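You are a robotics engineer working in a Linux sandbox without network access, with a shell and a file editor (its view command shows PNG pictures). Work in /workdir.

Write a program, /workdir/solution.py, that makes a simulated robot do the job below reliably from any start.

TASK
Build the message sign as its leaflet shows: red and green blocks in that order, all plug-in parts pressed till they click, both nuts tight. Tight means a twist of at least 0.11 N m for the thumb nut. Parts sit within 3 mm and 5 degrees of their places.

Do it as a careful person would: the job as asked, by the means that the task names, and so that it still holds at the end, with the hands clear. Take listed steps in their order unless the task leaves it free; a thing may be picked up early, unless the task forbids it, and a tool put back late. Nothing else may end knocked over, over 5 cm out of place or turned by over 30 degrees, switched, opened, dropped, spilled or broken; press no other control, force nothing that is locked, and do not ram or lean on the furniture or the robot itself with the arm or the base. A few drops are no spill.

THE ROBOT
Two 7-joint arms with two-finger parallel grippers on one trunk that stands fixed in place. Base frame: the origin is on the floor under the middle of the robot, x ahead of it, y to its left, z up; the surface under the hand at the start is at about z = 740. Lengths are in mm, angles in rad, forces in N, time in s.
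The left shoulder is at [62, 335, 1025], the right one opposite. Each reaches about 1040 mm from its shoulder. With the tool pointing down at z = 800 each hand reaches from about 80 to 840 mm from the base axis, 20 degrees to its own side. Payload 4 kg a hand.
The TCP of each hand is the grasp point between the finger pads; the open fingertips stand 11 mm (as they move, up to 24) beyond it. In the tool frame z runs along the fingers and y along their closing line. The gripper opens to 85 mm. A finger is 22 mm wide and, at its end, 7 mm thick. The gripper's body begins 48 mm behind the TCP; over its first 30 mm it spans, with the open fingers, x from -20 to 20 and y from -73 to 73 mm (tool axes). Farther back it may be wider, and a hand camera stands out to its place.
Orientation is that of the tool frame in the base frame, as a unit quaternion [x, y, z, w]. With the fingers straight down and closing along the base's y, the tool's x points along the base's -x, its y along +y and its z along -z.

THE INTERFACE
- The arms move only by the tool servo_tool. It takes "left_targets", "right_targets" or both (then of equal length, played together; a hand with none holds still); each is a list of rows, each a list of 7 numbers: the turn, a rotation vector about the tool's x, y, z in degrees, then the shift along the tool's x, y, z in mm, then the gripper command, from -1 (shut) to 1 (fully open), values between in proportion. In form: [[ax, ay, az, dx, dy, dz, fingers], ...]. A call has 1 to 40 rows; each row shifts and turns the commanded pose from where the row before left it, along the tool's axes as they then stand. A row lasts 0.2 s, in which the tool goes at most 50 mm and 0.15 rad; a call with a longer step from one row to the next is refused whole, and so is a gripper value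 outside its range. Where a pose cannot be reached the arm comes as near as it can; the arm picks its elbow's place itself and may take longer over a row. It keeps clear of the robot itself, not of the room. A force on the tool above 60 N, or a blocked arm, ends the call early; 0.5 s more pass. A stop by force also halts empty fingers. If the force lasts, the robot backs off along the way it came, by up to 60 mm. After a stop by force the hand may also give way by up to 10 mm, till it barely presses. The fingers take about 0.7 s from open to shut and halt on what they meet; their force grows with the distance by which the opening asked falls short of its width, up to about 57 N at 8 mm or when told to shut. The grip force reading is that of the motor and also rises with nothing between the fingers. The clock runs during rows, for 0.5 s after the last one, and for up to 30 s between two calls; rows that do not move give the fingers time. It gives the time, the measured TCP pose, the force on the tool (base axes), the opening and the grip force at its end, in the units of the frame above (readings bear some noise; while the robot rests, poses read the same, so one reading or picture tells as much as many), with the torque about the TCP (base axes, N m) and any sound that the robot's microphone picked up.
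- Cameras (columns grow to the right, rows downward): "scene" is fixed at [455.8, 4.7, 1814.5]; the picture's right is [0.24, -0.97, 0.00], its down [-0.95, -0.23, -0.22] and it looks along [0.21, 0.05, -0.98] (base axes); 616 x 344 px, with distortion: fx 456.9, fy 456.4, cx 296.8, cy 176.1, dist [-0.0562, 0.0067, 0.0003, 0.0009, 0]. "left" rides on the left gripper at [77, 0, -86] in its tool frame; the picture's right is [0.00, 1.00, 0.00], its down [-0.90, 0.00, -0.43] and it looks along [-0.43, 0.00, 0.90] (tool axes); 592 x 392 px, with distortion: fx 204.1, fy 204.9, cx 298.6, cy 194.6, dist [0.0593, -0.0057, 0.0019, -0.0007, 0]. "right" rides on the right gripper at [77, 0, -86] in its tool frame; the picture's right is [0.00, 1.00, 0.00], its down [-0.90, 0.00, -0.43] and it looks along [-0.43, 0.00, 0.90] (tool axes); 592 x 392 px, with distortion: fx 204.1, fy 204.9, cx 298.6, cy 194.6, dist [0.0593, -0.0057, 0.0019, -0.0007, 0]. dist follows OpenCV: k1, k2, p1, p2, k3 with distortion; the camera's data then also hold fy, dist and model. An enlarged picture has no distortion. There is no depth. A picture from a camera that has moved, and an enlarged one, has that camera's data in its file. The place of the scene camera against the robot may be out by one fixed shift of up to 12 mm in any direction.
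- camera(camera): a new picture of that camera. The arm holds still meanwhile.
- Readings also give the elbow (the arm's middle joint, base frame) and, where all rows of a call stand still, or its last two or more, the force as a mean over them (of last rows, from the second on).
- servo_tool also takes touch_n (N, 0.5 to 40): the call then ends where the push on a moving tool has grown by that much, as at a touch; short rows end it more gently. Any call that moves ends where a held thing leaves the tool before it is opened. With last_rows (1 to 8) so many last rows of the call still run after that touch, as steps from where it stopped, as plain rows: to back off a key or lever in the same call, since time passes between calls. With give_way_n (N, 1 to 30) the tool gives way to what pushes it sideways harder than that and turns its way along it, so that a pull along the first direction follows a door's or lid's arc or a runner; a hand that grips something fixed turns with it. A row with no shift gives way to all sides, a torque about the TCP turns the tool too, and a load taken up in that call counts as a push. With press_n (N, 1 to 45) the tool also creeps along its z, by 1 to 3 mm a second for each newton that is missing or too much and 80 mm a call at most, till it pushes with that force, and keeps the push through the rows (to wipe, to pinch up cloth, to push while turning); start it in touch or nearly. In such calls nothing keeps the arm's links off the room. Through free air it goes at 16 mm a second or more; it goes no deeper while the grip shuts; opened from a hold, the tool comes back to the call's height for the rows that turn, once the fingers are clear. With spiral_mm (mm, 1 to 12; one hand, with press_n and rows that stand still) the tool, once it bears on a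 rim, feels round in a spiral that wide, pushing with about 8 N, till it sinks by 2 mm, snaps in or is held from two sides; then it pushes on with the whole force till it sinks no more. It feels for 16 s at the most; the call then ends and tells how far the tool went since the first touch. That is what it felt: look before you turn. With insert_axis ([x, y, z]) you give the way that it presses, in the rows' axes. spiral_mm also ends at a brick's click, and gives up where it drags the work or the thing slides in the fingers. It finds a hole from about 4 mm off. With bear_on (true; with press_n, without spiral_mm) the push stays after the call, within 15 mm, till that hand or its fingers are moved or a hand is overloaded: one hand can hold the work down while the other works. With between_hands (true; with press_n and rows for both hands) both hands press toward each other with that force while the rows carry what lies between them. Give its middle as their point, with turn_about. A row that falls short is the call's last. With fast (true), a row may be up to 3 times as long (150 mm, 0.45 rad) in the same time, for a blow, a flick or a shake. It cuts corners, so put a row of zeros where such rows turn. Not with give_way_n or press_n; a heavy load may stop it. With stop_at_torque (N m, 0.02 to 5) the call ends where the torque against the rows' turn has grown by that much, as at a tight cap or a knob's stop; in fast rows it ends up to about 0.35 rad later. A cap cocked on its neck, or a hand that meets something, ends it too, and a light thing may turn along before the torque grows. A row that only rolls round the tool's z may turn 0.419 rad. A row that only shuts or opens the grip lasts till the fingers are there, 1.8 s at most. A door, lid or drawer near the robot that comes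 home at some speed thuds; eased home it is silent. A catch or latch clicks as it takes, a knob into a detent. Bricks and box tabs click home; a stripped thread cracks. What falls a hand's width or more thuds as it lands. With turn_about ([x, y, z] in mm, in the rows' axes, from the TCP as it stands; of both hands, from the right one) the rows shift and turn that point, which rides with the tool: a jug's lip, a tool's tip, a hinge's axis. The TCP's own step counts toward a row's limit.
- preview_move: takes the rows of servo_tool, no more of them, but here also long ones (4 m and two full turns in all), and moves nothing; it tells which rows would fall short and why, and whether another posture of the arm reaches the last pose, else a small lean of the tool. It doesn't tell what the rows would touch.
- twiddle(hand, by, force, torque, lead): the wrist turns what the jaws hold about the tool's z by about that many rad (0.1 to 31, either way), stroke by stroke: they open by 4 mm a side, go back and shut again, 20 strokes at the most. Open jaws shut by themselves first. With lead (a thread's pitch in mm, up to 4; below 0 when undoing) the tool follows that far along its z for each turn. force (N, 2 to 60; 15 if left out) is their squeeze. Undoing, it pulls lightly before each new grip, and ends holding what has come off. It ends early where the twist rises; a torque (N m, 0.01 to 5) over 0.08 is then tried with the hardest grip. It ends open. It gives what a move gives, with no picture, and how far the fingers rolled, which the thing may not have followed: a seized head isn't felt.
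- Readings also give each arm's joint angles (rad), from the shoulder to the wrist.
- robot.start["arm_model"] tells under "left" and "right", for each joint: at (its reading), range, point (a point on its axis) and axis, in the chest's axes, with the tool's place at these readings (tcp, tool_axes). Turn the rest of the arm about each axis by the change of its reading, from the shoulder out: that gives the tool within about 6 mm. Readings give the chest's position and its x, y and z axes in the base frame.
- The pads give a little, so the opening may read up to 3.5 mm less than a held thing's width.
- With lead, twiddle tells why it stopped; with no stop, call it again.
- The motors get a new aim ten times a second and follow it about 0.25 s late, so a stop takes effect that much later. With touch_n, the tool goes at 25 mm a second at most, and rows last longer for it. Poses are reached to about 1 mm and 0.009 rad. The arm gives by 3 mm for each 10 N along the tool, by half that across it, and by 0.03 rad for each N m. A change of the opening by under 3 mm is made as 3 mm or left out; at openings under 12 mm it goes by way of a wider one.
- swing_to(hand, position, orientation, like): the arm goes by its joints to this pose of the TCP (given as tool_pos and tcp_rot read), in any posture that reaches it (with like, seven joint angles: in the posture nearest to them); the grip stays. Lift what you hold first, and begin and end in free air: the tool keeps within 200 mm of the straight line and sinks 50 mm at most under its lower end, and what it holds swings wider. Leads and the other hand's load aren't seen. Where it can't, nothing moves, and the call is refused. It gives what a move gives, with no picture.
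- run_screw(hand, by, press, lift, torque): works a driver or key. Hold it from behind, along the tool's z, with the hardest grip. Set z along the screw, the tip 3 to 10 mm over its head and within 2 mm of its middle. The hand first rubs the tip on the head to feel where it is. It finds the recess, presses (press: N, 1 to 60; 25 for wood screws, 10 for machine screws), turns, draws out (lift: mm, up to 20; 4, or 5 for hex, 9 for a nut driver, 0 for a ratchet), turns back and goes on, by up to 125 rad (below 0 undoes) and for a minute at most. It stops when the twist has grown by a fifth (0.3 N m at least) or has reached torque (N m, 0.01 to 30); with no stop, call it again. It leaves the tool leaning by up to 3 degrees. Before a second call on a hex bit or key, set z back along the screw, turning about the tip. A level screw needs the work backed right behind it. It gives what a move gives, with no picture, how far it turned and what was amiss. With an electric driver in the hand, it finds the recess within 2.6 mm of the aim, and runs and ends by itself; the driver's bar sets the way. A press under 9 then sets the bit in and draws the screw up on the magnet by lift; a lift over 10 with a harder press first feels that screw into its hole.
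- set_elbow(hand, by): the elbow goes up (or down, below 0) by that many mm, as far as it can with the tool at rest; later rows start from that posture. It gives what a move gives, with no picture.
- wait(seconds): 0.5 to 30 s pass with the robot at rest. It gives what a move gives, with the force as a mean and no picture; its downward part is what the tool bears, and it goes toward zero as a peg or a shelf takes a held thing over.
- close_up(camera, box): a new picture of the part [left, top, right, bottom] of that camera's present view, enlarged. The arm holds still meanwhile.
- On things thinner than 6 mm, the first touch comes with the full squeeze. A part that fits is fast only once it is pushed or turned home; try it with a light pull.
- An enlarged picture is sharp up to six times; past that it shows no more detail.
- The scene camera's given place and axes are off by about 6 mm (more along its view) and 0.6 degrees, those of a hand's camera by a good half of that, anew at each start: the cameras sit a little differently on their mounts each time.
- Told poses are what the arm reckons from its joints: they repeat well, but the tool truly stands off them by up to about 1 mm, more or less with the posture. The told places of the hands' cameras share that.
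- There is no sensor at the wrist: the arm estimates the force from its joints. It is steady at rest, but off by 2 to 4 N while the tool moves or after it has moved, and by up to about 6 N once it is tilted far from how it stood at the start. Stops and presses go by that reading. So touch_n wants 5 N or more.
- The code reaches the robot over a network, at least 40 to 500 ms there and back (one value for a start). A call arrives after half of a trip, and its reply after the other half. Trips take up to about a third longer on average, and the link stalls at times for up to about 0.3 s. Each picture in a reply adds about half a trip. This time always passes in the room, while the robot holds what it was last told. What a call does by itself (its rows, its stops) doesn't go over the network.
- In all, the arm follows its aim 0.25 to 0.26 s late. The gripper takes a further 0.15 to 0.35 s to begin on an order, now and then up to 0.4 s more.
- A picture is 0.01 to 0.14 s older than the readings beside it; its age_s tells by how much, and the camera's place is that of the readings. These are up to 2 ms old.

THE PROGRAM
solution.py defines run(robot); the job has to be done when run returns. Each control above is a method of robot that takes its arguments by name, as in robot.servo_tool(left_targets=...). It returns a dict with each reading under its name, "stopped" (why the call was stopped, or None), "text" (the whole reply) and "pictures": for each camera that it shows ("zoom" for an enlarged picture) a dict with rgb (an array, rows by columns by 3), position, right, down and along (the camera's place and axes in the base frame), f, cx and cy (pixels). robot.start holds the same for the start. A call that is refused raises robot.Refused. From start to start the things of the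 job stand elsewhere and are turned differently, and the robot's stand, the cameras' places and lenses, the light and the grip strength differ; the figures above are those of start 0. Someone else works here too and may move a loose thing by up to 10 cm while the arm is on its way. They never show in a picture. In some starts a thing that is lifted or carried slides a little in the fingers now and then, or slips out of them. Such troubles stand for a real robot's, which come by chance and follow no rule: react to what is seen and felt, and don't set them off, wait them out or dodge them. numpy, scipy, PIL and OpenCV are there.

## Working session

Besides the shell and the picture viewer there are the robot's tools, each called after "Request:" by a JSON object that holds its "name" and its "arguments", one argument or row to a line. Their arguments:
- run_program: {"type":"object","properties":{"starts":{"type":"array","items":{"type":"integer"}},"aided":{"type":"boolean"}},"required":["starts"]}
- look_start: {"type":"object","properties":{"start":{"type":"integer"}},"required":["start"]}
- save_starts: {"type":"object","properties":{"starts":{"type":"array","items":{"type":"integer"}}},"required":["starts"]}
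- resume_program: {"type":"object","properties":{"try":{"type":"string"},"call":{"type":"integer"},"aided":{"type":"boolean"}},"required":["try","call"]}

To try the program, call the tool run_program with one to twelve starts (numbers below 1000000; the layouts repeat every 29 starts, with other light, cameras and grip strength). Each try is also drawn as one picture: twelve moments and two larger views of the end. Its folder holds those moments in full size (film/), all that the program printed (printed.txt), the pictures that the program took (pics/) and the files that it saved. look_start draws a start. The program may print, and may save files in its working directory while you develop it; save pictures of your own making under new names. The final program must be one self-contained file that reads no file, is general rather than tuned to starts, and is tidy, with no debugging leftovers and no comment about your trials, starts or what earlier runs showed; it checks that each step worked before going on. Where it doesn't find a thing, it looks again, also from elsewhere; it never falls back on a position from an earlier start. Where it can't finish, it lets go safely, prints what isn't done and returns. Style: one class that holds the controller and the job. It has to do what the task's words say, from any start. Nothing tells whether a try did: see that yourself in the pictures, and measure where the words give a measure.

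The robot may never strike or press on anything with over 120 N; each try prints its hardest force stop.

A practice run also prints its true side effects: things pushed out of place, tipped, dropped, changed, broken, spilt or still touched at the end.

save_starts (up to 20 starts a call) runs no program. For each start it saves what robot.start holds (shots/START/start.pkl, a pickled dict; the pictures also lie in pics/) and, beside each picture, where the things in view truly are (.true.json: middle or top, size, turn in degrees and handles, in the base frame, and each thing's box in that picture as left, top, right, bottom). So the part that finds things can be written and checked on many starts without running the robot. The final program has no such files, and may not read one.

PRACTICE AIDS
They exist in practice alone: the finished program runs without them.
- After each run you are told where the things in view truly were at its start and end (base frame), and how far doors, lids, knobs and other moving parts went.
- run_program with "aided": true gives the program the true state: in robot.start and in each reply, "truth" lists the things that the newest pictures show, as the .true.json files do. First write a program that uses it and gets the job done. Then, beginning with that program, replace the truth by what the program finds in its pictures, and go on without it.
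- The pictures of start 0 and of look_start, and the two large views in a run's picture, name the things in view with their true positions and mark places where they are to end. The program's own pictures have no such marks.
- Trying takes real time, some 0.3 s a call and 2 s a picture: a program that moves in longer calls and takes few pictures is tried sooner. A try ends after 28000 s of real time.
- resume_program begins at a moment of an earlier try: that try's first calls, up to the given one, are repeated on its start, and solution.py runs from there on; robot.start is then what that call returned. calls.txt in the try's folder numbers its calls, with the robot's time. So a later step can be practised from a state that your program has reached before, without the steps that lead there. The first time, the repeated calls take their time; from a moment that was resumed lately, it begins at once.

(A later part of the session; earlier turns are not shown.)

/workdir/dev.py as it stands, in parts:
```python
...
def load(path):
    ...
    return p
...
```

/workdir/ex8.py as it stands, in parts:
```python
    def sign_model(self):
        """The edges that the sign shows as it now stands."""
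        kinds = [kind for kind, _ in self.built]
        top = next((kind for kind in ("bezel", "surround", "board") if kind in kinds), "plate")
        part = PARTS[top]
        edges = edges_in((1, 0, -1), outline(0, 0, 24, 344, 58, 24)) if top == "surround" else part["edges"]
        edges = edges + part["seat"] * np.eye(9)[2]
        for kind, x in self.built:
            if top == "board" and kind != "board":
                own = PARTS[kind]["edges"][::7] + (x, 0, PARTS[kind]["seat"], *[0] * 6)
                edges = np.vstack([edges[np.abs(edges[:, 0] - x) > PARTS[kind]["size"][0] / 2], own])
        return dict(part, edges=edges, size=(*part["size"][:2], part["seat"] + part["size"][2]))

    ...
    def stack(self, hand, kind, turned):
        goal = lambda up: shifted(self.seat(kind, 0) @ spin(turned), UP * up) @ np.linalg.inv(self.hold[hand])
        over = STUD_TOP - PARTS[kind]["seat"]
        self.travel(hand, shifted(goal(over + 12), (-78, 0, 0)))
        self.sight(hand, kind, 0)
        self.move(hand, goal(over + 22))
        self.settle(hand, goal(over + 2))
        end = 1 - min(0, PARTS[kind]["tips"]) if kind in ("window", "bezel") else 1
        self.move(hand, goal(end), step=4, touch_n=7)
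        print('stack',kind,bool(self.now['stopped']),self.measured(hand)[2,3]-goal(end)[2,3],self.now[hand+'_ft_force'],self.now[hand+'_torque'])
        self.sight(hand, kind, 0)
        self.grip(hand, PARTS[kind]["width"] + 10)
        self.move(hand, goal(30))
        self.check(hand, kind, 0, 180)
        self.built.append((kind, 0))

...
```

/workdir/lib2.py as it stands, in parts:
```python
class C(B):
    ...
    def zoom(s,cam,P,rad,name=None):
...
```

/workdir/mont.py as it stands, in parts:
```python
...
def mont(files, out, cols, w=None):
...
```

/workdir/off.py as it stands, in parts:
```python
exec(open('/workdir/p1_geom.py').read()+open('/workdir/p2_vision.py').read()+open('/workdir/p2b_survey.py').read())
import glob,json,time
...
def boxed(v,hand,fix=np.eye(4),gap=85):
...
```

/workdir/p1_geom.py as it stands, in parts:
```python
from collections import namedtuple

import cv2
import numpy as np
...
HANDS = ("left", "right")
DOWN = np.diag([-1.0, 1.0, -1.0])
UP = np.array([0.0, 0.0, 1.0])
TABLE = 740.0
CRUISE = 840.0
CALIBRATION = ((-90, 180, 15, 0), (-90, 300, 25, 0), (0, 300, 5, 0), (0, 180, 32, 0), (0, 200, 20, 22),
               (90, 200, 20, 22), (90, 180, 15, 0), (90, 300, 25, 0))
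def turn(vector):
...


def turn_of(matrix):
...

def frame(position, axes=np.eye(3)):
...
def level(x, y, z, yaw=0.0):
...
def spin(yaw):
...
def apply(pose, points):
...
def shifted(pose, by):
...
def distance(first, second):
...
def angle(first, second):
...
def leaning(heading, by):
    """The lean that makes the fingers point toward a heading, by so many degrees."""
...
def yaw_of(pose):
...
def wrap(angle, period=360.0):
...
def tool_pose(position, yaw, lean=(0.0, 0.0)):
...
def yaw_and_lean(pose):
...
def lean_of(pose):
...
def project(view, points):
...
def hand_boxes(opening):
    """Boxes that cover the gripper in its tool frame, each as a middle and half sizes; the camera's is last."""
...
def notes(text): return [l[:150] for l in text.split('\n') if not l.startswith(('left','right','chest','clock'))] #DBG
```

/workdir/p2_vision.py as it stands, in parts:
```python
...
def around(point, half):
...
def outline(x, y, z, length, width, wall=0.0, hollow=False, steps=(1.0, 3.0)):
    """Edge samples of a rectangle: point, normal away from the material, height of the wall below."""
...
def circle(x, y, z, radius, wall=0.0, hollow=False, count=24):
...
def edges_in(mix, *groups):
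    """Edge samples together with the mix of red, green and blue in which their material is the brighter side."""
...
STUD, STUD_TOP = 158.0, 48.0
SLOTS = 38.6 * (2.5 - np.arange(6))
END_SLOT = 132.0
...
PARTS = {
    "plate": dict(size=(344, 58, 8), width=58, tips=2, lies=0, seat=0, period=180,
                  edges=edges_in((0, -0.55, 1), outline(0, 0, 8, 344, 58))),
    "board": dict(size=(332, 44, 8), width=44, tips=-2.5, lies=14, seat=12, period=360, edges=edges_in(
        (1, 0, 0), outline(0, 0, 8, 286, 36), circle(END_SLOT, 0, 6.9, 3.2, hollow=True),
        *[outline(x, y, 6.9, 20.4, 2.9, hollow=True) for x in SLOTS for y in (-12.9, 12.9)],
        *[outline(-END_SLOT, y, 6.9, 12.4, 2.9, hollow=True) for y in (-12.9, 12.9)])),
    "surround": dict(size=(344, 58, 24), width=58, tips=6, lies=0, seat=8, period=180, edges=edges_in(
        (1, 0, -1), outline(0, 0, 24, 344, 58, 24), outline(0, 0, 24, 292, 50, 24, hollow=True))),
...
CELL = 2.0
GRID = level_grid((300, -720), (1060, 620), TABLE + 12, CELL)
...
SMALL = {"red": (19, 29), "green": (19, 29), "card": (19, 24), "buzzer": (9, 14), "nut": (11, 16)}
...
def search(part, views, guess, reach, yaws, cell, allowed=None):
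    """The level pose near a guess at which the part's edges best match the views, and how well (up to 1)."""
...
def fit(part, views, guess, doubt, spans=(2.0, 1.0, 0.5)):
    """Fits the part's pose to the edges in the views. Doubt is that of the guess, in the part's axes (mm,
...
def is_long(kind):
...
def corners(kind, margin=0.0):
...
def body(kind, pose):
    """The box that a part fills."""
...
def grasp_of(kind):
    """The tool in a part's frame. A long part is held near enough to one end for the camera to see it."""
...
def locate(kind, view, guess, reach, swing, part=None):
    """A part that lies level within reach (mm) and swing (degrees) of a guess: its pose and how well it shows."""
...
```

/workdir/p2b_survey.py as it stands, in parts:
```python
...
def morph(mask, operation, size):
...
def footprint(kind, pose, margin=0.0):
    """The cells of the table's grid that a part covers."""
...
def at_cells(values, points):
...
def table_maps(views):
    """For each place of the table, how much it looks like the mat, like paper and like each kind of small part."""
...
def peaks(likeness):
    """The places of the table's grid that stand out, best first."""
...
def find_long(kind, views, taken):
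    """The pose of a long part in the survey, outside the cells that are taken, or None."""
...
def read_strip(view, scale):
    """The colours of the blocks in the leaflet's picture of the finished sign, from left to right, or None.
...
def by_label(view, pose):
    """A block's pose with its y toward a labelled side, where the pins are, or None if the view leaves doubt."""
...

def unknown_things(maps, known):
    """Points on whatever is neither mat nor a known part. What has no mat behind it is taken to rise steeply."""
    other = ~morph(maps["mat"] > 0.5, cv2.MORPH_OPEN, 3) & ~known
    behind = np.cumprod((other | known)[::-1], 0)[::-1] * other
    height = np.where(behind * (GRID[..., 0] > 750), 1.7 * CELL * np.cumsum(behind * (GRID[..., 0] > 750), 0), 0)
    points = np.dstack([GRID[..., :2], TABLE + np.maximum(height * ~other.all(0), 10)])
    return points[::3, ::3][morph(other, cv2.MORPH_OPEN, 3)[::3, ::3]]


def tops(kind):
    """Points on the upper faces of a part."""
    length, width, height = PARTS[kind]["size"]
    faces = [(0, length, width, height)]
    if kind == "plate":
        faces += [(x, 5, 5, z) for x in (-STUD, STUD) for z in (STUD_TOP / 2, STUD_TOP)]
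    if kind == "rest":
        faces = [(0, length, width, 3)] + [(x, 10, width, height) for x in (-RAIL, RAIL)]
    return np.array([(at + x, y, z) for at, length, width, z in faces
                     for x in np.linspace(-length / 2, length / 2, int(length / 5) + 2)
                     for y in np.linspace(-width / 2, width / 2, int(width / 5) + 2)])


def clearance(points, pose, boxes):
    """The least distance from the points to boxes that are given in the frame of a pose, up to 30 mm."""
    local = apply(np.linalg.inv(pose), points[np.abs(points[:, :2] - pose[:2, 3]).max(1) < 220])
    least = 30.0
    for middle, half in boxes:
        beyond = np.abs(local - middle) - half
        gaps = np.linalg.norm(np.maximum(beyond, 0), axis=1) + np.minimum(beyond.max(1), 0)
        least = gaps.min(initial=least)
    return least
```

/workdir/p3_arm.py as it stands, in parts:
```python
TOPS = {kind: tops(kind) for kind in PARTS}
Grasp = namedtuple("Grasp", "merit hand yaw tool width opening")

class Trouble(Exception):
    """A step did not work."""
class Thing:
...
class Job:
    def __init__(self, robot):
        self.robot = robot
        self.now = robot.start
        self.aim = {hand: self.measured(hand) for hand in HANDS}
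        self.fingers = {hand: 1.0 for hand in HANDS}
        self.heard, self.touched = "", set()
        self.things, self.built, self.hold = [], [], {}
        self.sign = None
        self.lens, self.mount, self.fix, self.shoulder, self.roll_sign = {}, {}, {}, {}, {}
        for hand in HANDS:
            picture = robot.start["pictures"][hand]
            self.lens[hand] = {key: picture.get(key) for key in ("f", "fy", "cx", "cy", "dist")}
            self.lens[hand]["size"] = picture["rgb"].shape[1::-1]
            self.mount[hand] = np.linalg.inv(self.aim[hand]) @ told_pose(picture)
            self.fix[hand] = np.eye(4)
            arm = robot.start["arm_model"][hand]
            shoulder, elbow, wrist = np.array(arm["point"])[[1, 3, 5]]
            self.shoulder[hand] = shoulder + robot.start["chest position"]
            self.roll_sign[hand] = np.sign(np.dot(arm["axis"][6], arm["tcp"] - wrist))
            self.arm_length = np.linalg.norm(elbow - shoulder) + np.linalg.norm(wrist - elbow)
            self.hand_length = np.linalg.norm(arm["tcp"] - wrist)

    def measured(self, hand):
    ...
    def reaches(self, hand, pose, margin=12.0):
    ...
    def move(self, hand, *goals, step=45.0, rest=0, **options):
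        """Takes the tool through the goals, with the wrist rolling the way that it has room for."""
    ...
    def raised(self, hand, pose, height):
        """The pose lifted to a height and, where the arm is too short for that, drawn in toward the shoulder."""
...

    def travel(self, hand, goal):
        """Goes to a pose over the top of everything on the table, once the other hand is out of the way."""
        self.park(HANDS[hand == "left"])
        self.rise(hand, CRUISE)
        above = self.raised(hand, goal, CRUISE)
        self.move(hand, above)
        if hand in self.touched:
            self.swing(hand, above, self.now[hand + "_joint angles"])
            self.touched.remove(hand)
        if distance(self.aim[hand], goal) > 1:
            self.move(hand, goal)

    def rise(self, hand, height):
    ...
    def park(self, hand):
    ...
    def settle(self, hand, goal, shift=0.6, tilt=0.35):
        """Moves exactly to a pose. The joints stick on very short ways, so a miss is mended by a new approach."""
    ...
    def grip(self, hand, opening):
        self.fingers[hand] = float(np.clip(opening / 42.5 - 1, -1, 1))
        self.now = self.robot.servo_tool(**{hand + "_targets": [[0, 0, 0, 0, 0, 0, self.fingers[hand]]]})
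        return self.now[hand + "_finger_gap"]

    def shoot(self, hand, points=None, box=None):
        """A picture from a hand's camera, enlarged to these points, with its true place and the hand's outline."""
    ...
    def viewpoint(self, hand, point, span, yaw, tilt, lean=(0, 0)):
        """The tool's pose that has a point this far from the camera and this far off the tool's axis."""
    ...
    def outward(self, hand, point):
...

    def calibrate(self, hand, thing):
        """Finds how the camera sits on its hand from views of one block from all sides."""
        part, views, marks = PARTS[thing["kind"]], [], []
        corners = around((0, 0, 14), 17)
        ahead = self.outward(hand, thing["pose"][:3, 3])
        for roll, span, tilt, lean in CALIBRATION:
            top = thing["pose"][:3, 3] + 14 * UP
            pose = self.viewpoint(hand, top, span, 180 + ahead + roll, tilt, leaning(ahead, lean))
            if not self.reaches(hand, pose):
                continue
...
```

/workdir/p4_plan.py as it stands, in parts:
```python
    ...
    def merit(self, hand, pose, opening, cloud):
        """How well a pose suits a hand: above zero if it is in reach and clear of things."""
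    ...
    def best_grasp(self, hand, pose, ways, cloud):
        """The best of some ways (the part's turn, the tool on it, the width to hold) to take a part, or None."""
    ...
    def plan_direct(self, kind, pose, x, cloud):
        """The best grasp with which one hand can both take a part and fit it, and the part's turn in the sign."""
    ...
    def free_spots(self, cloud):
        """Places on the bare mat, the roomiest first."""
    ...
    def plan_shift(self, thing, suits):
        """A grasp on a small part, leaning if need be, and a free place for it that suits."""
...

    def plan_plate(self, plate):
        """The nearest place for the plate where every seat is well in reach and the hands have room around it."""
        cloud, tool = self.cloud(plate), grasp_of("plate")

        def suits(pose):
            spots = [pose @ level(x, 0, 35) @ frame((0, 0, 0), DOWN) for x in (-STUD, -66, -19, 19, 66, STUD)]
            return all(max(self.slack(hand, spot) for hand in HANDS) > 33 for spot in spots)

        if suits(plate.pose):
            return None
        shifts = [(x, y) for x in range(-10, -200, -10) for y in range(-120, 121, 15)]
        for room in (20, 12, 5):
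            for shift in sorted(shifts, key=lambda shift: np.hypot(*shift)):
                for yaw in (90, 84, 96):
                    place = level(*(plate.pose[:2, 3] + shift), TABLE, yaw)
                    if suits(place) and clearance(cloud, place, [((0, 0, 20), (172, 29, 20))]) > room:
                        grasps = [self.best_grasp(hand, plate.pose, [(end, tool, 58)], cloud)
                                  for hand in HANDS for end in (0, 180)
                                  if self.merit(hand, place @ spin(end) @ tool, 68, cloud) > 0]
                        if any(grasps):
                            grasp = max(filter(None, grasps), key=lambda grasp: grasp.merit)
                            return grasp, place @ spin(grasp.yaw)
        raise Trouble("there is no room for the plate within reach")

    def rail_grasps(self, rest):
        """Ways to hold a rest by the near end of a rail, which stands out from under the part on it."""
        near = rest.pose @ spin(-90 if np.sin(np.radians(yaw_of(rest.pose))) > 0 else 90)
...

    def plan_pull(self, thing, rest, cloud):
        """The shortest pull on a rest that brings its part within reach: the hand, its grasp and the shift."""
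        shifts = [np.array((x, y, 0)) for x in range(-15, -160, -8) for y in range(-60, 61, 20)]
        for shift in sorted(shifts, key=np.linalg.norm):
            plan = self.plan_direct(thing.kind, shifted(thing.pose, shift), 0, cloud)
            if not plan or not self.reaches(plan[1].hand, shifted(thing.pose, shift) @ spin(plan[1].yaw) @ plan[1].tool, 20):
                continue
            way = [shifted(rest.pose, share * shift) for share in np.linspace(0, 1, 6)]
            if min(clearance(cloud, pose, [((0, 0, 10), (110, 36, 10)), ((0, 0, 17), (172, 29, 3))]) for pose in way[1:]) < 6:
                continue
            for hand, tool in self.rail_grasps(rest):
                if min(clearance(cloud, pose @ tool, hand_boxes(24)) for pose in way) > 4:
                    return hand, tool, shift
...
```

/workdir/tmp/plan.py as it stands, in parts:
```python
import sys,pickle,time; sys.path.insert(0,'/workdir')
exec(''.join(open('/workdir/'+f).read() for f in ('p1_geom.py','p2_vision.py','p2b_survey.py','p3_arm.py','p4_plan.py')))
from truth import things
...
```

```bash
cd /workdir && python3 - <<'E'
s=open('p4_plan.py').read()
a=s.index('    def plan_plate(');b=s.index('    def rail_grasps(');c=s.index('    def plan_pull(')
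plate='''    def pulls(self, thing):
        """The shifts that bring a long part within reach of the hand on its side, shortest first."""
        side = 1 if thing.pose[1, 3] > self.plate.pose[1, 3] else -1
        tools = [thing.pose @ spin(end) @ grasp_of(thing.kind) for end in (0, 180)]
        shifts = sorted((np.array((x, y, 0)) for x in range(0, -160, -6) for y in range(-60, 61, 20)), key=np.linalg.norm)
        return [shift for shift in shifts if any(self.reaches(HANDS[side < 0], shifted(tool, shift), 20) for tool in tools)]

    def plan_plate(self, cloud):
        """The nearest place for the plate where every seat is in easy reach and that leaves room to pull far parts
        nearer: the grasp (None if it can stay), the place, and the space that it needs."""
        plate, tool = self.plate, grasp_of("plate")
        cloud = np.vstack([cloud] + [apply(thing.pose, TOPS[thing.kind]) + shift for thing in self.things
                                     if PARTS[thing.kind]["lies"] for shift in self.pulls(thing)[:1]])
        seats = ((STUD, HANDS), (19, HANDS), (-19, HANDS), (-STUD, HANDS), (66, ["left"]), (-66, ["right"]))

        def suits(pose, slack):
            return all(max(self.slack(hand, pose @ frame((x, 0, 35), DOWN)) for hand in hands) > slack for x, hands in seats)

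        if suits(plate.pose, 30) and clearance(cloud, plate.pose, SWEEP["plate"]) > 10:
            return None, plate.pose, []
        shifts = sorted(((x, y) for x in range(0, -200, -10) for y in range(-120, 121, 15)), key=np.linalg.norm)
        for room, slack in ((24, 40), (12, 30)):
            for place in (level(*(plate.pose[:2, 3] + shift), TABLE, yaw) for shift in shifts for yaw in (90, 84, 96)):
                if suits(place, slack) and clearance(cloud, place, SWEEP["plate"]) > room:
                    for hand, end in (("left", 0), ("right", 180), ("left", 180), ("right", 0)):
                        grasp = self.best_grasp(hand, plate.pose, [(end, tool, 58)], cloud)
                        if grasp and self.merit(hand, place @ spin(end) @ tool, grasp.opening, cloud) > 0:
                            return grasp, place, [(place, SWEEP["plate"]), (place @ spin(end) @ tool, hand_boxes(72))]
        return None

'''
pull='''    def plan_pull(self, thing, rest, cloud):
        """The shortest pull on a rest that lets a hand take its part: hand, grasp, shift and the space it needs."""
        for shift in self.pulls(thing):
            way = [shifted(rest.pose, share * shift) for share in np.linspace(0, 1, 6)]
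            if min(clearance(cloud, pose, SWEEP["rest"]) for pose in way[1:]) > 6 \\
                    and self.plan_direct(thing.kind, shifted(thing.pose, shift), 0, cloud):
                for hand, tool in self.rail_grasps(rest):
                    space = [(pose @ tool, hand_boxes(24)) for pose in way]
                    if min(clearance(cloud, *step) for step in space) > 4:
                        return hand, tool, shift, space + [(pose, SWEEP["rest"]) for pose in way]
        return None
'''
s=s[:a]+plate+s[b:c]+pull
open('p4_plan.py','w').write(s)
s=open('p3_arm.py').read()
s=s.replace('Grasp = namedtuple','SWEEP = {"plate": [((0, 0, 20), (172, 29, 20))], "rest": [((0, 0, 10), (110, 36, 10)), ((0, 0, 17), (172, 29, 3))]}\nGrasp = namedtuple')
open('p3_arm.py','w').write(s)
s=open('p2b_survey.py').read()
old=s[s.index('def unknown_things'):s.index('def tops(')]
new='''def unknown_things(maps, known):
    """Points on whatever is neither mat nor a known part. With no mat in front of it, it is beyond the table's
    edge; with none behind it, it stands at the back, as the leaflet does, and is taken to rise steeply."""
    mat = morph(maps["mat"] > 0.5, cv2.MORPH_OPEN, 3)
    other = morph(~mat & ~known, cv2.MORPH_OPEN, 3)
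    beyond, behind = np.cumsum(mat, 0) == 0, np.cumsum(mat[::-1], 0)[::-1] == 0
    height = np.where(beyond, -5, np.maximum(1.7 * CELL * np.cumsum(behind & other, 0), 10))
    return np.dstack([GRID[..., :2], TABLE + height])[::3, ::3][other[::3, ::3]]


'''
s=s.replace(old,new)
open('p2b_survey.py','w').write(s)
s=open('p2b_survey.py').read()
s=s.replace('np.abs(points[:, :2] - pose[:2, 3]).max(1) < 220','np.abs(points[:, :2] - pose[:2, 3]).max(1) < 230')
open('p2b_survey.py','w').write(s)
s=open('p3_arm.py').read()
a=s.index('    def calibrate(')
s=s[:a].rstrip()+'\n'
s=s.replace('''        self.things, self.built, self.hold = [], [], {}
        self.sign = None
''','''        self.things, self.built, self.held, self.hold = [], [], {}, {}
        self.plate = self.sign = self.unknown = None
        self.doubtful, self.pulled, self.surveys = [], {}, 0
''')
open('p3_arm.py','w').write(s)
E
cat > p5_see.py <<'E'

    def scan(self):
        """Views of the whole table from above; each scan is taken from a little elsewhere."""
        x, y = ((625, 0), (570, -60), (610, 50))[self.surveys % 3]
        self.surveys += 1
        views = []
        for hand, yaw, places in (("right", 90, (-450, -280, -110, 20)), ("left", -90, (380, 210, 40))):
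            for place in places:
                self.travel(hand, tool_pose((x, place + y, 1000), yaw, leaning(0, 8)))
                views.append(dict(self.shoot(hand, box=(0.12, 0, 0.88, 0.77)), hand=hand))
        return views

    def take_stock(self, views, wanted):
        """Lists the wanted parts that the views show, and notes what else stands on the table."""
        views = [dict(view, pose=view["told"] @ self.fix[view["hand"]]) for view in views]
        maps = table_maps(views)
        things = [thing for thing in self.things if thing in self.pulled or thing.kind == "rest" and "board" not in wanted]
        taken = footprint("plate", self.sign, 4) if self.built else np.zeros(GRID.shape[:2], bool)
        for kind in ("surround", "plate", "board", "bezel", "window"):
            pose = find_long(kind, views, taken) if kind in wanted else None
            if pose is not None:
                things.append(Thing(kind, pose))
                taken |= footprint(kind, pose, 4)
                if PARTS[kind]["lies"] and not self.nearest("rest", pose, things):
                    things.append(Thing("rest", shifted(pose, -14 * UP)))
        for kind in SMALL:
            likeness = maps[kind] * ~taken
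            for place in self.doubtful:
                likeness[np.linalg.norm(GRID[..., :2] - place, axis=2) < 25] *= 0.5
            for place, _ in zip(peaks(likeness), range(wanted.count(kind))):
                things.append(Thing(kind, level(*place, TABLE)))
                if PARTS[kind]["period"]:
                    above = min(views, key=lambda view: np.linalg.norm(view["pose"][:2, 3] - place))
                    things[-1].pose = search(OUTLINES[kind], [above], things[-1].pose, (14, 14), range(0, 180, 6), 1.0)[0]
                taken |= np.linalg.norm(GRID[..., :2] - place, axis=2) < SMALL[kind][0] + 4
        known = morph(taken, cv2.MORPH_DILATE, 11)
        for thing in things:
            known |= footprint(thing.kind, thing.pose, 14)
        self.things, self.unknown = things, unknown_things(maps, known)
        self.plate = next((thing for thing in things if thing.kind == "plate"), self.plate)
        print('stock',[(t.kind,*t.pose[:2,3].round().astype(int).tolist(),round(yaw_of(t.pose))) for t in things]) #DBG
        return maps

    @staticmethod
    def nearest(kind, pose, things):
        near = [thing for thing in things if thing.kind == kind and distance(thing.pose, pose) < 60]
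        return min(near, key=lambda thing: distance(thing.pose, pose), default=None)

    def read_leaflet(self, maps):
        """The order of the blocks, read from the leaflet that stands behind the parts."""
        back = self.unknown[self.unknown[:, 2] > TABLE + 15]
        paper = back[at_cells(maps["paper"], back) > 0.5]
        middle = np.median(paper[:, 1]) if len(paper) else 0.0
        foot = back[np.abs(back[:, 1] - middle) < 120, 0].min(initial=1000)
        for aside, span in ((-50, 340), (60, 300), (-140, 280), (0, 420)):
            hand = HANDS[middle + aside < 0]
            point = np.array((foot + 40, middle + aside, TABLE + 45))
            self.travel(hand, self.viewpoint(hand, point, span, 180, 8, leaning(0, 55)))
            view = self.shoot(hand, box=(0.18, 0, 0.82, 0.62))
            order = read_strip(view, view["f"] / span)
            if order:
                return order
        raise Trouble("the leaflet could not be read")

    def is_free(self, hand, pose, cloud):
        return self.reaches(hand, pose) and clearance(cloud, pose, hand_boxes(85)) > 15

    def calibration_poses(self, hand, block):
        top, cloud = block.pose[:3, 3] + 14 * UP, self.cloud()
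        ahead = self.outward(hand, top)
        poses = [self.viewpoint(hand, top, span, 180 + ahead + roll, tilt, leaning(ahead, lean))
                 for roll, span, tilt, lean in CALIBRATION]
        return [pose for pose in poses if self.is_free(hand, pose, cloud)]

    def calibrate(self, hand, block):
        """Finds how the camera sits on its hand from views of one block from all sides."""
        part, views, marks, guess = PARTS[block.kind], [], [], block.pose
        dots = around((0, 0, 14), 17)
        for pose in self.calibration_poses(hand, block):
            self.travel(hand, pose)
            view = self.shoot(hand, around(guess[:3, 3] + 14 * UP, 38))
            rough, _ = search(part, [view], guess, (18, 18), np.arange(0, 90, 3), 0.5)
            rough = level(*rough[:3, 3], yaw_of(guess) + wrap(yaw_of(rough) - yaw_of(guess), 90))
            pose, agree, _ = fit(part, [view], rough, (3, 3, 3, 2, 2, 3), spans=(1.0, 0.6, 0.4))
            if agree > 0.7:
                guess = guess if views else level(*pose[:2, 3], TABLE, yaw_of(pose))
                views.append(view)
                marks.append(project(view, apply(pose, dots)))
        if len(views) < 6:
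            print('calib few',len(views)) #DBG
            return False

        def misses(x):
            fix, place = frame(x[:3], turn(x[3:6])), level(x[6], x[7], TABLE, x[8])
            return np.concatenate([(project(dict(view, pose=view["told"] @ fix), apply(place, dots)) - mark).ravel()
                                   * distance(view["told"], place) / view["f"]
                                   for view, mark in zip(views, marks)] + [x[:3] / 30, x[3:6] / 4])

        best = least_squares(misses, [0] * 6 + [*guess[:2, 3], yaw_of(guess)], loss="soft_l1", f_scale=0.3)
        print('calib',hand,len(views),best.x.round(2),np.abs(best.fun).max().round(2),best.fun.std().round(2)) #DBG
        if np.percentile(np.abs(best.fun), 90) > 0.8:
            return False
        self.fix[hand] = frame(best.x[:3], turn(best.x[3:6]))
        return True

    def viewpoints(self, kind, pose):
        """Free poses from which a part shows well, each from another side. A block is seen across a corner."""
        top, cloud, options = pose[:3, 3] + PARTS[kind]["size"][2] * UP, self.cloud(), []
        block = kind in ("red", "green")
        for hand in HANDS:
            ahead = self.outward(hand, top)
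            for lean, roll, tilt in product((0, 15, 30, 45), range(-120, 121, 15), (15, 34) if block else (15,)):
                tool = self.viewpoint(hand, top, 270 if is_long(kind) else 185, 180 + ahead + roll, tilt, leaning(ahead, lean))
                eye = (tool @ self.mount[hand])[:3, 3] - top
                side = np.degrees(np.arctan2(eye[1], eye[0]))
                slant = np.degrees(np.arccos(eye[2] / np.linalg.norm(eye)))
                cost = abs(slant - (36 if block else 12)) + lean / 8 + abs(roll) / 30 + distance(tool, self.aim[hand]) / 60
                if block:
                    cost += abs(wrap(side - yaw_of(pose) - 45, 90))
                if is_long(kind):
                    cost += abs(wrap(180 + ahead + roll - yaw_of(pose) - 90, 180)) / 2
                options.append((cost, side, hand, tool))
        used = []
        for _, side, hand, tool in sorted(options, key=lambda option: option[0]):
            if len(used) < 3 and all(abs(wrap(side - other)) > 50 for other in used) and self.is_free(hand, tool, cloud):
                used.append(side)
                yield hand, tool

    def inspect(self, thing):
        """Looks closely at a part where it was last seen, and corrects its pose."""
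        kind = thing.kind
        for hand, tool in self.viewpoints(kind, thing.pose):
            self.travel(hand, tool, 85)
            view = self.shoot(hand, apply(thing.pose, corners(kind, 32)))
            pose, shows = locate(kind, view, thing.pose, 24, 6 if is_long(kind) else PARTS[kind]["period"] / 2)
            if shows > SHOWS:
                thing.pose = pose
                if kind == "board" and locate(kind, view, pose @ spin(180), 3, 0)[1] > shows + 0.03:
                    thing.pose = pose @ spin(180)
                if kind not in ("red", "green"):
                    return
                labelled = by_label(view, pose)
                if labelled is not None:
                    thing.pose = labelled
                    return
        self.doubtful.append(thing.pose[:2, 3])
        raise Trouble(f"the {NAMES[kind]} is not where it was seen")

    def sign_model(self):
        """The edges that the sign shows as it now stands."""
        kinds = [kind for kind, _ in self.built]
        top = next((kind for kind in ("bezel", "surround", "board") if kind in kinds), "plate")
        part = PARTS[top]
        edges = edges_in((1, 0, -1), outline(0, 0, 24, 344, 58, 24)) if top == "surround" else part["edges"]
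        edges = edges + part["seat"] * np.eye(9)[2]
        for kind, x in self.built:
            if top == "board" and not is_long(kind):
                own = PARTS[kind]["edges"][::7] + (x, 0, PARTS[kind]["seat"], *[0] * 6)
                edges = np.vstack([edges[np.abs(edges[:, 0] - x) > PARTS[kind]["size"][0] / 2], own])
        return dict(part, edges=edges, size=(*part["size"][:2], part["seat"] + part["size"][2]))

    def refit_sign(self, view):
        """Corrects the sign's pose from a view, and tells whether it was there."""
        boxes = [body(kind, shifted(self.seat(kind, x), -UP)) for kind, x in self.built if not is_long(kind)]
        sign, agree, left = fit(self.sign_model(), [dict(view, boxes=view["boxes"] + boxes)], self.sign, (2, 2, 0.7, 0.1, 0.1, 0.3))
        print('  sign',round(agree,2),sign[:3,3].round(2),round(yaw_of(sign),2),left[:3].round(2)) #DBG
        if agree > 0.5:
            self.sign = sign
        return agree > 0.5

    def find_sign(self, hand):
        """Looks for the sign all round the place where it was."""
        kind = "surround" if ("surround", 0) in self.built else "plate"
        outer = dict(PARTS[kind], edges=PARTS[kind]["edges"][:len(outline(0, 0, 0, 344, 58))])
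        last = level(*self.sign[:2, 3], TABLE, yaw_of(self.sign))
        for aside in (0, 60, -60):
            spot = self.viewpoint(hand, last[:3, 3] + (0, aside, 0), 330, 180, 0, leaning(0, 15))
            self.travel(hand, self.raised(hand, spot, 0))
            view = self.shoot(hand, apply(last, corners("plate", 130)))
            pose, shows = locate(kind, view, shifted(last, UP * PARTS[kind]["seat"]), 115, 20, outer)
            self.sign = level(*pose[:2, 3], TABLE, yaw_of(pose))
            if shows > 0.3 and self.refit_sign(view):
                return
        self.sign = last
        raise Trouble("the sign is not where it was")

    def sight(self, hand, x):
        """Measures in one picture how the part sits in the fingers and where the sign stands."""
        kind = self.held[hand].kind
        part, pose = PARTS[kind], self.measured(hand) @ self.hold[hand]
        goal = corners("plate", 8) if is_long(kind) else around((x, 0, 18), 60)
        view = self.shoot(hand, np.vstack([apply(pose, corners(kind, 12)), apply(self.sign, goal)]))
        doubt = (2, 0.7, 1.5, 0.7, 2, 0.4) if is_long(kind) else (2, 0.5, 1, 1, 3, 1 if part["period"] else 0.01)
        guess = view["tool"] @ self.hold[hand]
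        pose, agree, left = fit(part, [view], guess, doubt)
        ch=np.linalg.inv(guess) @ pose; print('  held',round(agree,2),ch[:3,3].round(2),turn_of(ch[:3,:3]).round(2)) #DBG
        if agree < 0.4:
            raise Trouble(f"the {NAMES[kind]} has shifted in the fingers")
        self.hold[hand] = np.linalg.inv(view["tool"]) @ pose
        return self.refit_sign(dict(view, boxes=view["boxes"] + [body(kind, pose)]))

    def check(self, hand, kind, x):
        """How far a fitted part stands above its seat; it has to be in its place otherwise."""
        seat = self.seat(kind, x)
        yaw = 180 if is_long(kind) else yaw_and_lean(self.aim[hand])[0]
        spot = self.viewpoint(hand, seat[:3, 3], 250 if is_long(kind) else 170, yaw, 25, leaning(0, 15 * is_long(kind)))
        self.travel(hand, self.raised(hand, spot, 0), 85)
        view = self.shoot(hand, apply(seat, corners(kind, 30)))
        pose, agree, _ = fit(PARTS[kind], [view], seat, (2, 2, 2, 2, 2, 2))
        miss = np.linalg.inv(seat) @ pose
        print('  CHECK',kind,round(agree,2),miss[:3,3].round(2),turn_of(miss[:3,:3]).round(2)) #DBG
        return agree > 0.4 and np.linalg.norm(miss[:3, 3]) < 3, miss[2, 3]
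E
cat > p6_job.py <<'E'

    def pick(self, thing, grasp):
        """Takes a part up, after a last look at it from the hand."""
        kind, hand, tool = thing.kind, grasp.hand, spin(grasp.yaw) @ grasp.tool
        hover = thing.pose @ tool @ frame((0, 0, -130 if is_long(kind) else -65))
        self.travel(hand, self.raised(hand, hover, 0), grasp.opening)
        pose, shows = locate(kind, self.shoot(hand, apply(thing.pose, corners(kind, 20))), thing.pose, 8, 3)
        if shows < SHOWS:
            raise Trouble(f"the {NAMES[kind]} is no longer there")
        thing.pose, goal = pose, pose @ tool
        self.move(hand, self.raised(hand, goal, goal[2, 3] + 22))
        self.move(hand, goal, step=5, touch_n=10)
        actual = np.linalg.inv(pose @ spin(grasp.yaw)) @ self.measured(hand)
        print('pick',kind,hand,round(grasp.merit,1),round(lean_of(tool)),(actual-grasp.tool)[:3,3].round(1),self.now['stopped']) #DBG
        if distance(actual, grasp.tool) > 3 or not -4.5 < self.grip(hand, 0) - grasp.width < 2:
            self.let_go(hand, grasp.opening)
            raise Trouble(f"the fingers missed the {NAMES[kind]}")
        self.things.remove(thing)
        self.held[hand], self.gap = thing, self.now[hand + "_finger_gap"]
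        self.hold[hand] = np.linalg.inv(frame(actual[:3, 3] * (1, 0, 1), grasp.tool[:3, :3]))
        self.move(hand, self.raised(hand, goal, goal[2, 3] + 22), step=12)

    def carry(self, hand, pose):
        """Takes the held part to a pose, and makes sure that it is still held."""
        self.travel(hand, pose @ np.linalg.inv(self.hold[hand]))
        if abs(self.now[hand + "_finger_gap"] - self.gap) > 3:
            raise Trouble(f"the {NAMES[self.held[hand].kind]} slipped")

    def let_go(self, hand, opening):
        self.grip(hand, opening)
        self.held.pop(hand, None)
        self.rise(hand, self.aim[hand][2, 3] + 30)

    def put_down(self, hand, place):
        thing = self.held[hand]
        self.carry(hand, shifted(place, 22 * UP))
        self.move(hand, shifted(place, -6 * UP) @ np.linalg.inv(self.hold[hand]), step=3, touch_n=5)
        self.move(hand, shifted(self.aim[hand], UP))
        thing.pose = place
        self.things.append(thing)
        self.let_go(hand, self.gap + 10)

    def shift(self, thing, suits):
        """Sets a small part down at a place that suits."""
        self.inspect(thing)
        plan = self.plan_shift(thing, suits)
        if not plan:
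            raise Trouble(f"the {NAMES[thing.kind]} cannot be taken where it lies")
        grasp, place = plan
        self.pick(thing, grasp)
        self.put_down(grasp.hand, place)
        thing.pose = place @ spin(-grasp.yaw)

    def with_room(self, planner, *without):
        """The planner's plan, for which small parts are moved out of its way if there is none without that."""
        small = [thing for thing in self.things if thing.kind in SMALL and thing not in without]
        plan = planner(self.cloud(*without))
        if not plan:
            plan = planner(self.cloud(*without, *small))
            if not plan:
                raise Trouble("there is no room to work")

            def room(kind, pose):
                return min([clearance(apply(pose, TOPS[kind]), *step) for step in plan[-1]], default=30)

            for thing in small:
                if room(thing.kind, thing.pose) < 8:
                    self.shift(thing, lambda pose, _: room(thing.kind, pose) > 25)
        return plan

    def drag(self, rest, hand, tool, goal):
        """Slides a rest over the table to a pose by the end of a rail."""
        self.travel(hand, rest.pose @ tool @ frame((0, 0, -110)), 24)
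        view = self.shoot(hand, apply(rest.pose, corners("rest", 25)))
        view["boxes"] += [body(thing.kind, thing.pose) for thing in self.things if PARTS[thing.kind]["lies"]]
        pose, shows = locate("rest", view, rest.pose, 14, 6)
        if shows < 0.3:
            raise Trouble("the rest is no longer there")
        rest.pose = pose
        self.move(hand, pose @ tool @ frame((0, 0, -25)))
        arrived = self.move(hand, pose @ tool, step=4, touch_n=8)
        print('drag',hand,arrived,(self.measured(hand)-pose@tool)[:3,3].round(1)) #DBG
        gripped = distance(self.measured(hand), pose @ tool) < 3 and 5 < self.grip(hand, 0) < 13
        if gripped:
            self.move(hand, goal @ tool, step=4, touch_n=15)
            print('   ',self.now['stopped'],self.now[hand+'_finger_gap'],self.now[hand+'_ft_force']) #DBG
            moved = self.measured(hand) @ np.linalg.inv(tool)
            rest.pose = level(*moved[:2, 3], TABLE, yaw_of(moved))
        self.grip(hand, 24)
        self.move(hand, self.aim[hand] @ frame((0, 0, -30)))
        if not gripped:
            raise Trouble("the fingers missed the rest")

    def pull_nearer(self, thing):
        rest = self.nearest("rest", thing.pose, self.things)
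        if not rest:
            raise Trouble(f"the {NAMES[thing.kind]} is out of reach")
        hand, tool, shift, _ = self.with_room(lambda cloud: self.plan_pull(thing, rest, cloud), thing, rest)
        self.pulled.setdefault(rest, (hand, tool, rest.pose))
        on_rest = np.linalg.inv(rest.pose) @ thing.pose
        self.drag(rest, hand, tool, shifted(rest.pose, shift))
        thing.pose = rest.pose @ on_rest

    def push_back(self):
        for rest, (hand, tool, home) in list(self.pulled.items()):
            if distance(rest.pose, home) > 25:
                self.drag(rest, hand, tool, home)
            del self.pulled[rest]

    def fetch(self, kind, x):
        """Takes up a part for a seat, having brought it nearer if need be. Returns the hand and the part's turn."""

        def plan(thing):
            return self.plan_direct(kind, thing.pose, x, self.cloud(thing))

        def rank(thing):
            return (plan(thing) or [0])[0] - abs(thing.pose[1, 3] - self.seat(kind, x)[1, 3]) / 100

        for _ in range(4):
            thing = max((thing for thing in self.things if thing.kind == kind), key=rank, default=None)
            if not thing:
                raise Trouble(f"no {NAMES[kind]} is in sight")
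            if is_long(kind) or plan(thing):
                self.inspect(thing)
            if plan(thing):
                _, grasp, turned = plan(thing)
                self.pick(thing, grasp)
                return grasp.hand, turned
            if is_long(kind):
                self.pull_nearer(thing)
            else:
                self.shift(thing, lambda pose, cloud: self.plan_direct(kind, pose, x, cloud))
        raise Trouble(f"the {NAMES[kind]} cannot be brought within reach")

    def lower(self, hand, x, turned, hover, start, end, leeway):
        """Lines the held part up over its seat and lowers it, anew if it meets something too early."""
        kind = self.held[hand].kind

        def tool(height):
            return shifted(self.seat(kind, x, turned), height * UP) @ np.linalg.inv(self.hold[hand])

        for _ in range(5):
            self.carry(hand, self.seat(kind, x, turned) @ frame(hover))
            if not self.sight(hand, x):
                self.find_sign(hand)
                continue
            self.move(hand, tool(max(start + 14, hover[2] - 18)))
            self.settle(hand, tool(start))
            self.move(hand, tool(end), step=3, touch_n=6)
            short = self.measured(hand)[2, 3] - tool(end)[2, 3]
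            print('lower',kind,hand,round(short,2),np.round(self.now[hand+'_ft_force'],1),(self.measured(hand)-tool(end))[:2,3].round(2),notes(self.heard)[:0],'snap' in self.heard) #DBG
            if short < leeway:
                return
            self.move(hand, tool(start + 10), step=10)
        raise Trouble(f"the {NAMES[kind]} does not go in")

    def lay_plate(self):
        if self.plate not in self.things:
            raise Trouble("no back plate is in sight")
        self.inspect(self.plate)
        grasp, place, _ = self.with_room(self.plan_plate, self.plate)
        if grasp:
            self.pick(self.plate, grasp)
            self.put_down(grasp.hand, place @ spin(grasp.yaw))
            self.plate.pose = place
            self.inspect(self.plate)
        self.things.remove(self.plate)
        self.sign = self.plate.pose

    def stack(self, kind):
        """Lowers a long part over both studs, till it is nearly down or the fingertips would be in the way."""
        hand, turned = self.fetch(kind, 0)
        clear = STUD_TOP - PARTS[kind]["seat"]
        nearer = 78 * np.sign(np.sin(np.radians(yaw_of(self.sign) + turned)))
        self.lower(hand, 0, turned, (0, nearer, clear + 12), clear + 2, 1 - min(0, PARTS[kind]["tips"]) * (kind != "board"), 2.5)
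        self.let_go(hand, PARTS[kind]["width"] + 10)
        if not self.check(hand, kind, 0)[0]:
            print('NOT SEEN IN PLACE',kind) #DBG

    def plug(self, kind, x):
        """Plugs a small part into the board and presses it till it clicks."""
        hand, turned = self.fetch(kind, x)
        self.lower(hand, x, turned, (-20, 0, 42), 11, -1, 3.5)
        clicked = "snap" in self.heard
        for force in (25, 45):
            if not clicked:
                self.move(hand, rest=6, press_n=force)
                clicked = "snap" in self.heard
                print('  press',force,clicked,np.round(self.now[hand+'_ft_force'],1)) #DBG
        for _ in range(3):
            if not clicked and not self.now["stopped"]:
                self.move(hand, shifted(self.aim[hand], -3 * UP), rest=3)
                clicked = "snap" in self.heard
                print('  push',clicked,np.round(self.now[hand+'_ft_force'],1)) #DBG
        self.move(hand, rest=6, press_n=2)
        self.let_go(hand, PARTS[kind]["width"] + 8)
        if not self.check(hand, kind, x)[0] or not clicked:
            print('NOT SEEN IN PLACE',kind,clicked) #DBG

    def screw(self, x):
        """Sets a thumb nut on its stud and turns it tight."""
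        hand, turned = self.fetch("nut", x)
        self.lower(hand, x, turned, (-30, 0, 25), 13, 0, 8)
        st=lambda t: print('  ',t,(np.linalg.inv(self.seat("nut",x))@self.measured(hand)@self.hold[hand])[:3,3],self.now[hand+'_ft_force'],self.now[hand+'_torque'],notes(self.now['text'])) #DBG
        st('touch'); self.shoot(hand) #DBG
        for _ in range(3):
            self.now = self.robot.twiddle(hand=hand, by=31, lead=1.0, torque=0.18)
            st('tw'); self.shoot(hand) #DBG
            if "twist" in self.now["text"] or "tight" in self.now["text"]:
                break
        self.aim[hand] = self.measured(hand)
        self.let_go(hand, 40)
        self.check(hand, "nut", x)

    def recover(self, wanted):
        """Empties the hands and looks over the table again."""
        for hand in list(self.held):
            if abs(self.now[hand + "_finger_gap"] - self.gap) > 8:
                self.let_go(hand, 85)
                continue
            cloud, kind = self.cloud(), self.held[hand].kind
            if is_long(kind):
                places = [self.held[hand].pose @ spin(end) for end in (0, 180)]
                places.sort(key=lambda place: angle(place, self.measured(hand) @ self.hold[hand]))
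            else:
                places = [level(*spot, yaw) for spot in self.free_spots(cloud) for yaw in (0, 90, -90)]
            self.put_down(hand, next(place for place in places if is_long(kind)
                                     or self.merit(hand, place @ np.linalg.inv(self.hold[hand]), 60, cloud) > 0))
        if wanted:
            self.take_stock(self.scan(), wanted)

    def prepare(self):
        """Surveys the table, reads the leaflet and calibrates both cameras. Returns the steps of the build."""
        for hand in ("right", "left"):
            self.park(hand)
        views = self.scan()
        order = self.read_leaflet(self.take_stock(views, [*NAMES]))
        print("Blocks from left to right:", ", ".join(order))
        steps = [("plate", 0), ("board", 0), *zip(order, SLOTS), ("buzzer", END_SLOT), ("card", -END_SLOT),
                 ("surround", 0), ("window", 0), ("bezel", 0), ("nut", STUD), ("nut", -STUD)]
        wanted = [kind for kind, _ in steps]
        self.take_stock(views, wanted)
        for hand in ("right", "left"):
            blocks = [thing for thing in self.things if thing.kind in ("red", "green")]
            blocks.sort(key=lambda block: -len(self.calibration_poses(hand, block)) + abs(self.slack(hand, block.pose @ grasp_of("red")) - 170) / 500)
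            if not any(self.calibrate(hand, block) for block in blocks[:4]):
                raise Trouble(f"the {hand} camera could not be calibrated")
        self.take_stock(views, wanted)
        return steps

    def step(self, kind, x):
        self.push_back()
        if kind == "plate":
            self.lay_plate()
        elif kind == "nut":
            self.screw(x)
        elif is_long(kind):
            self.stack(kind)
        else:
            self.plug(kind, x)
        self.built.append((kind, x))

    def run(self):
        left = []
        try:
            left = self.prepare()
            while left:
                self.snapshot(left) #DBG
                for attempt in range(5):
                    try:
                        self.step(*left[0])
                        break
                    except Trouble as trouble:
                        if attempt == 4:
                            raise
                        print(f"Looking again: {trouble}.")
                        self.recover([kind for kind, _ in left])
                left.pop(0)
            print("The sign is built.")
        except Trouble as trouble:
            print(f"Stopped: {trouble}. Not done: {', '.join(NAMES[kind] for kind, _ in left) or 'the whole sign'}.")
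            self.recover([])
        for hand in HANDS:
            self.park(hand)

    def snapshot(self, left): #DBG
        import pickle; print('== step',left[0][0],round(left[0][1]),'t',round(self.now['clock']),'call',self.robot.count) #DBG
        pickle.dump(({k:v for k,v in self.__dict__.items() if k not in('robot','now','things','plate','pulled','held')},[(t.kind,t.pose,self.pulled.get(t)) for t in self.things],self.plate.pose,left),open(f'state_{self.robot.count}.pkl','wb')) #DBG


class Counted: #DBG
    def __init__(s,r): s.r=r; s.count=0 #DBG
    def __getattr__(s,k): #DBG
        v=getattr(s.r,k) #DBG
        if k in('start','Refused'): return v #DBG
        def f(**a): s.count+=1; return v(**a) #DBG
        return f #DBG
def run(robot):
    np.set_printoptions(suppress=True,precision=2,linewidth=170); robot=Counted(robot) #DBG
    if RESUME: return resume(robot) #DBG
    Job(robot).run()
RESUME=None #DBG
def resume(robot): #DBG
    import pickle,base64; d,things,plate,left=pickle.loads(base64.b64decode(RESUME)); j=Job.__new__(Job); j.__dict__.update(d); j.robot=robot; j.now=robot.start; j.held={}; j.pulled={} #DBG
    j.things=[Thing(k,p) for k,p,_ in things]; j.pulled={t:q[2] for t,q in zip(j.things,things) if q[2]}; j.plate=next((t for t in j.things if t.kind=='plate'),Thing('plate',plate)) #DBG
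    j.prepare=lambda: left; j.run() #DBG
E
python3 - <<'E'
s=open('/workdir/p3_arm.py').read()
s=s.replace('''    def travel(self, hand, goal):''','''    def travel(self, hand, goal, opening=None):''').replace('''        above = self.raised(hand, goal, CRUISE)
''','''        if opening:
            self.fingers[hand] = opening / 42.5 - 1
        above = self.raised(hand, goal, CRUISE)
''')
s=s.replace('Grasp = namedtuple','''OUTLINES = {"card": PARTS["card"], **{kind: dict(PARTS[kind], edges=edges_in(mix, outline(0, 0, 14, 37, 37, steps=(1, 1))))
                                      for kind, mix in (("red", (1, -1, 0)), ("green", (-1, 1, -1)))}}
NAMES = {"plate": "back plate", "board": "driver board", "red": "red block", "green": "green block", "buzzer": "buzzer",
         "card": "controller card", "surround": "surround", "window": "window", "bezel": "bezel", "nut": "thumb nut"}
SHOWS = 0.45
Grasp = namedtuple''')
s=s.replace("self.doubtful, self.pulled, self.surveys = [], {}, 0","self.doubtful, self.pulled, self.surveys, self.gap = [], {}, 0, 0.0")
open('/workdir/p3_arm.py','w').write(s)
s=open('/workdir/p1_geom.py').read()
s=s.replace('from collections import namedtuple\n','from collections import namedtuple\nfrom itertools import product\n')
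open('/workdir/p1_geom.py','w').write(s)
E
cat > build.sh <<'E'
#!/bin/bash
# build.sh [state.pkl]
cat p1_geom.py p2_vision.py p2b_survey.py p3_arm.py p4_plan.py p5_see.py p6_job.py > solution.py
if [ -n "$1" ]; then echo "RESUME='$(base64 -w0 $1)' #DBG" >> solution.py; fi
python3 -m py_compile solution.py
E
./build.sh
cat > tmp/st.py <<'E'
import sys,pickle; sys.path.insert(0,'/workdir')
exec(open('/workdir/off.py').read()); exec(open('/workdir/solution.py').read())
from truth import things
N={'red':'red dot','green':'green dot','card':'controller','buzzer':'buzzer','nut':'thumb','surround':'sign sur','plate':'sign back','board':'driver','bezel':'sign bez','window':'sign win'}
class R: pass
for d in sorted(glob.glob('runs/014_start*')):
    s=int(d.split('start')[1]); fs=sorted(glob.glob(d+'/pics/*zoom.png')); vs=[dict(boxed(view(f),'left'),hand='left') for f in fs[:7]]
    r=R(); r.start=pickle.load(open(f'/workdir/shots/{s}/start.pkl','rb')); j=Job(r)
    import io,contextlib
    with contextlib.redirect_stdout(io.StringIO()): maps=j.take_stock(vs,[*NAMES,'red','red','red','green','nut'])
    T=things(s); out=[]
    for t in j.things:
        if t.kind in SMALL:
            q=min((q for q in T if q['name'].startswith(N[t.kind])),key=lambda q:np.linalg.norm(t.pose[:2,3]-q['centre'][:2]))
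            out.append(f"{t.kind[0]}{np.linalg.norm(t.pose[:2,3]-q['centre'][:2]):.0f}/{wrap(yaw_of(t.pose)-q['yaw'],PARTS[t.kind]['period'] or 1e-3):.0f}")
    back=j.unknown[j.unknown[:,2]>755]; paper=back[at_cells(maps['paper'],back)>.5]; m=np.median(paper[:,1])
    print(s,*out,'leaflet',m,back[abs(back[:,1]-m)<120,0].min())
    im=np.zeros((*GRID.shape[:2],3),np.uint8)+60
    for p in j.cloud():
        c=((p[:2]-GRID[0,0,:2])/2).astype(int); cv2.circle(im,(int(c[1]),int(c[0])),1,(255,0,0) if p[2]<740 else (0,200,0) if p[2]<752 else (200,200,200) if p[2]<766 else (0,0,255),-1)
    cv2.imwrite(f'tmp/c{s}.png',im[::-1,::-1])
mont([f'tmp/c{s}.png' for s in (13,15,18,22,24,25,27,28)],'tmp/m.png',3,420)
E
python3 tmp/st.py
```

```text
13 r6/1 r6/2 r5/-3 r6/-1 g6/2 g6/1 c6/-2 b6/0 n4/-0 n181/0 leaflet -132.0 786.0
15 r4/0 r7/0 r6/1 r6/3 g6/2 g11/-12 c4/1 b4/0 n4/-0 n4/0 leaflet -18.0 936.0
18 r2/0 r6/-1 r6/1 r6/-1 g6/-2 g1/0 c2/-2 b4/0 n1/-0 n4/-0 leaflet -54.0 798.0
22 r4/2 r4/-2 r3/-1 r3/0 g4/0 g3/-2 c4/1 b4/-0 n4/0 n4/-0 leaflet -162.0 960.0
24 r3/-1 r4/3 r4/2 r3/0 g2/1 g3/1 c3/2 b3/0 n4/0 n4/-0 leaflet 54.0 924.0
25 r11/-1 r4/1 r6/2 r1/-2 g3/-3 g8/1 c9/0 b7/-0 n10/0 n8/-0 leaflet 72.0 846.0
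27 r2/-2 r1/-1 r1/-3 r3/-3 g2/1 g3/-1 c4/-3 b2/0 n4/-0 n5/0 leaflet -24.0 894.0
28 r1/0 r2/0 r2/-3 r2/1 g3/-2 g2/-2 c3/3 b1/0 n2/0 n3/0 leaflet 42.0 900.0
```

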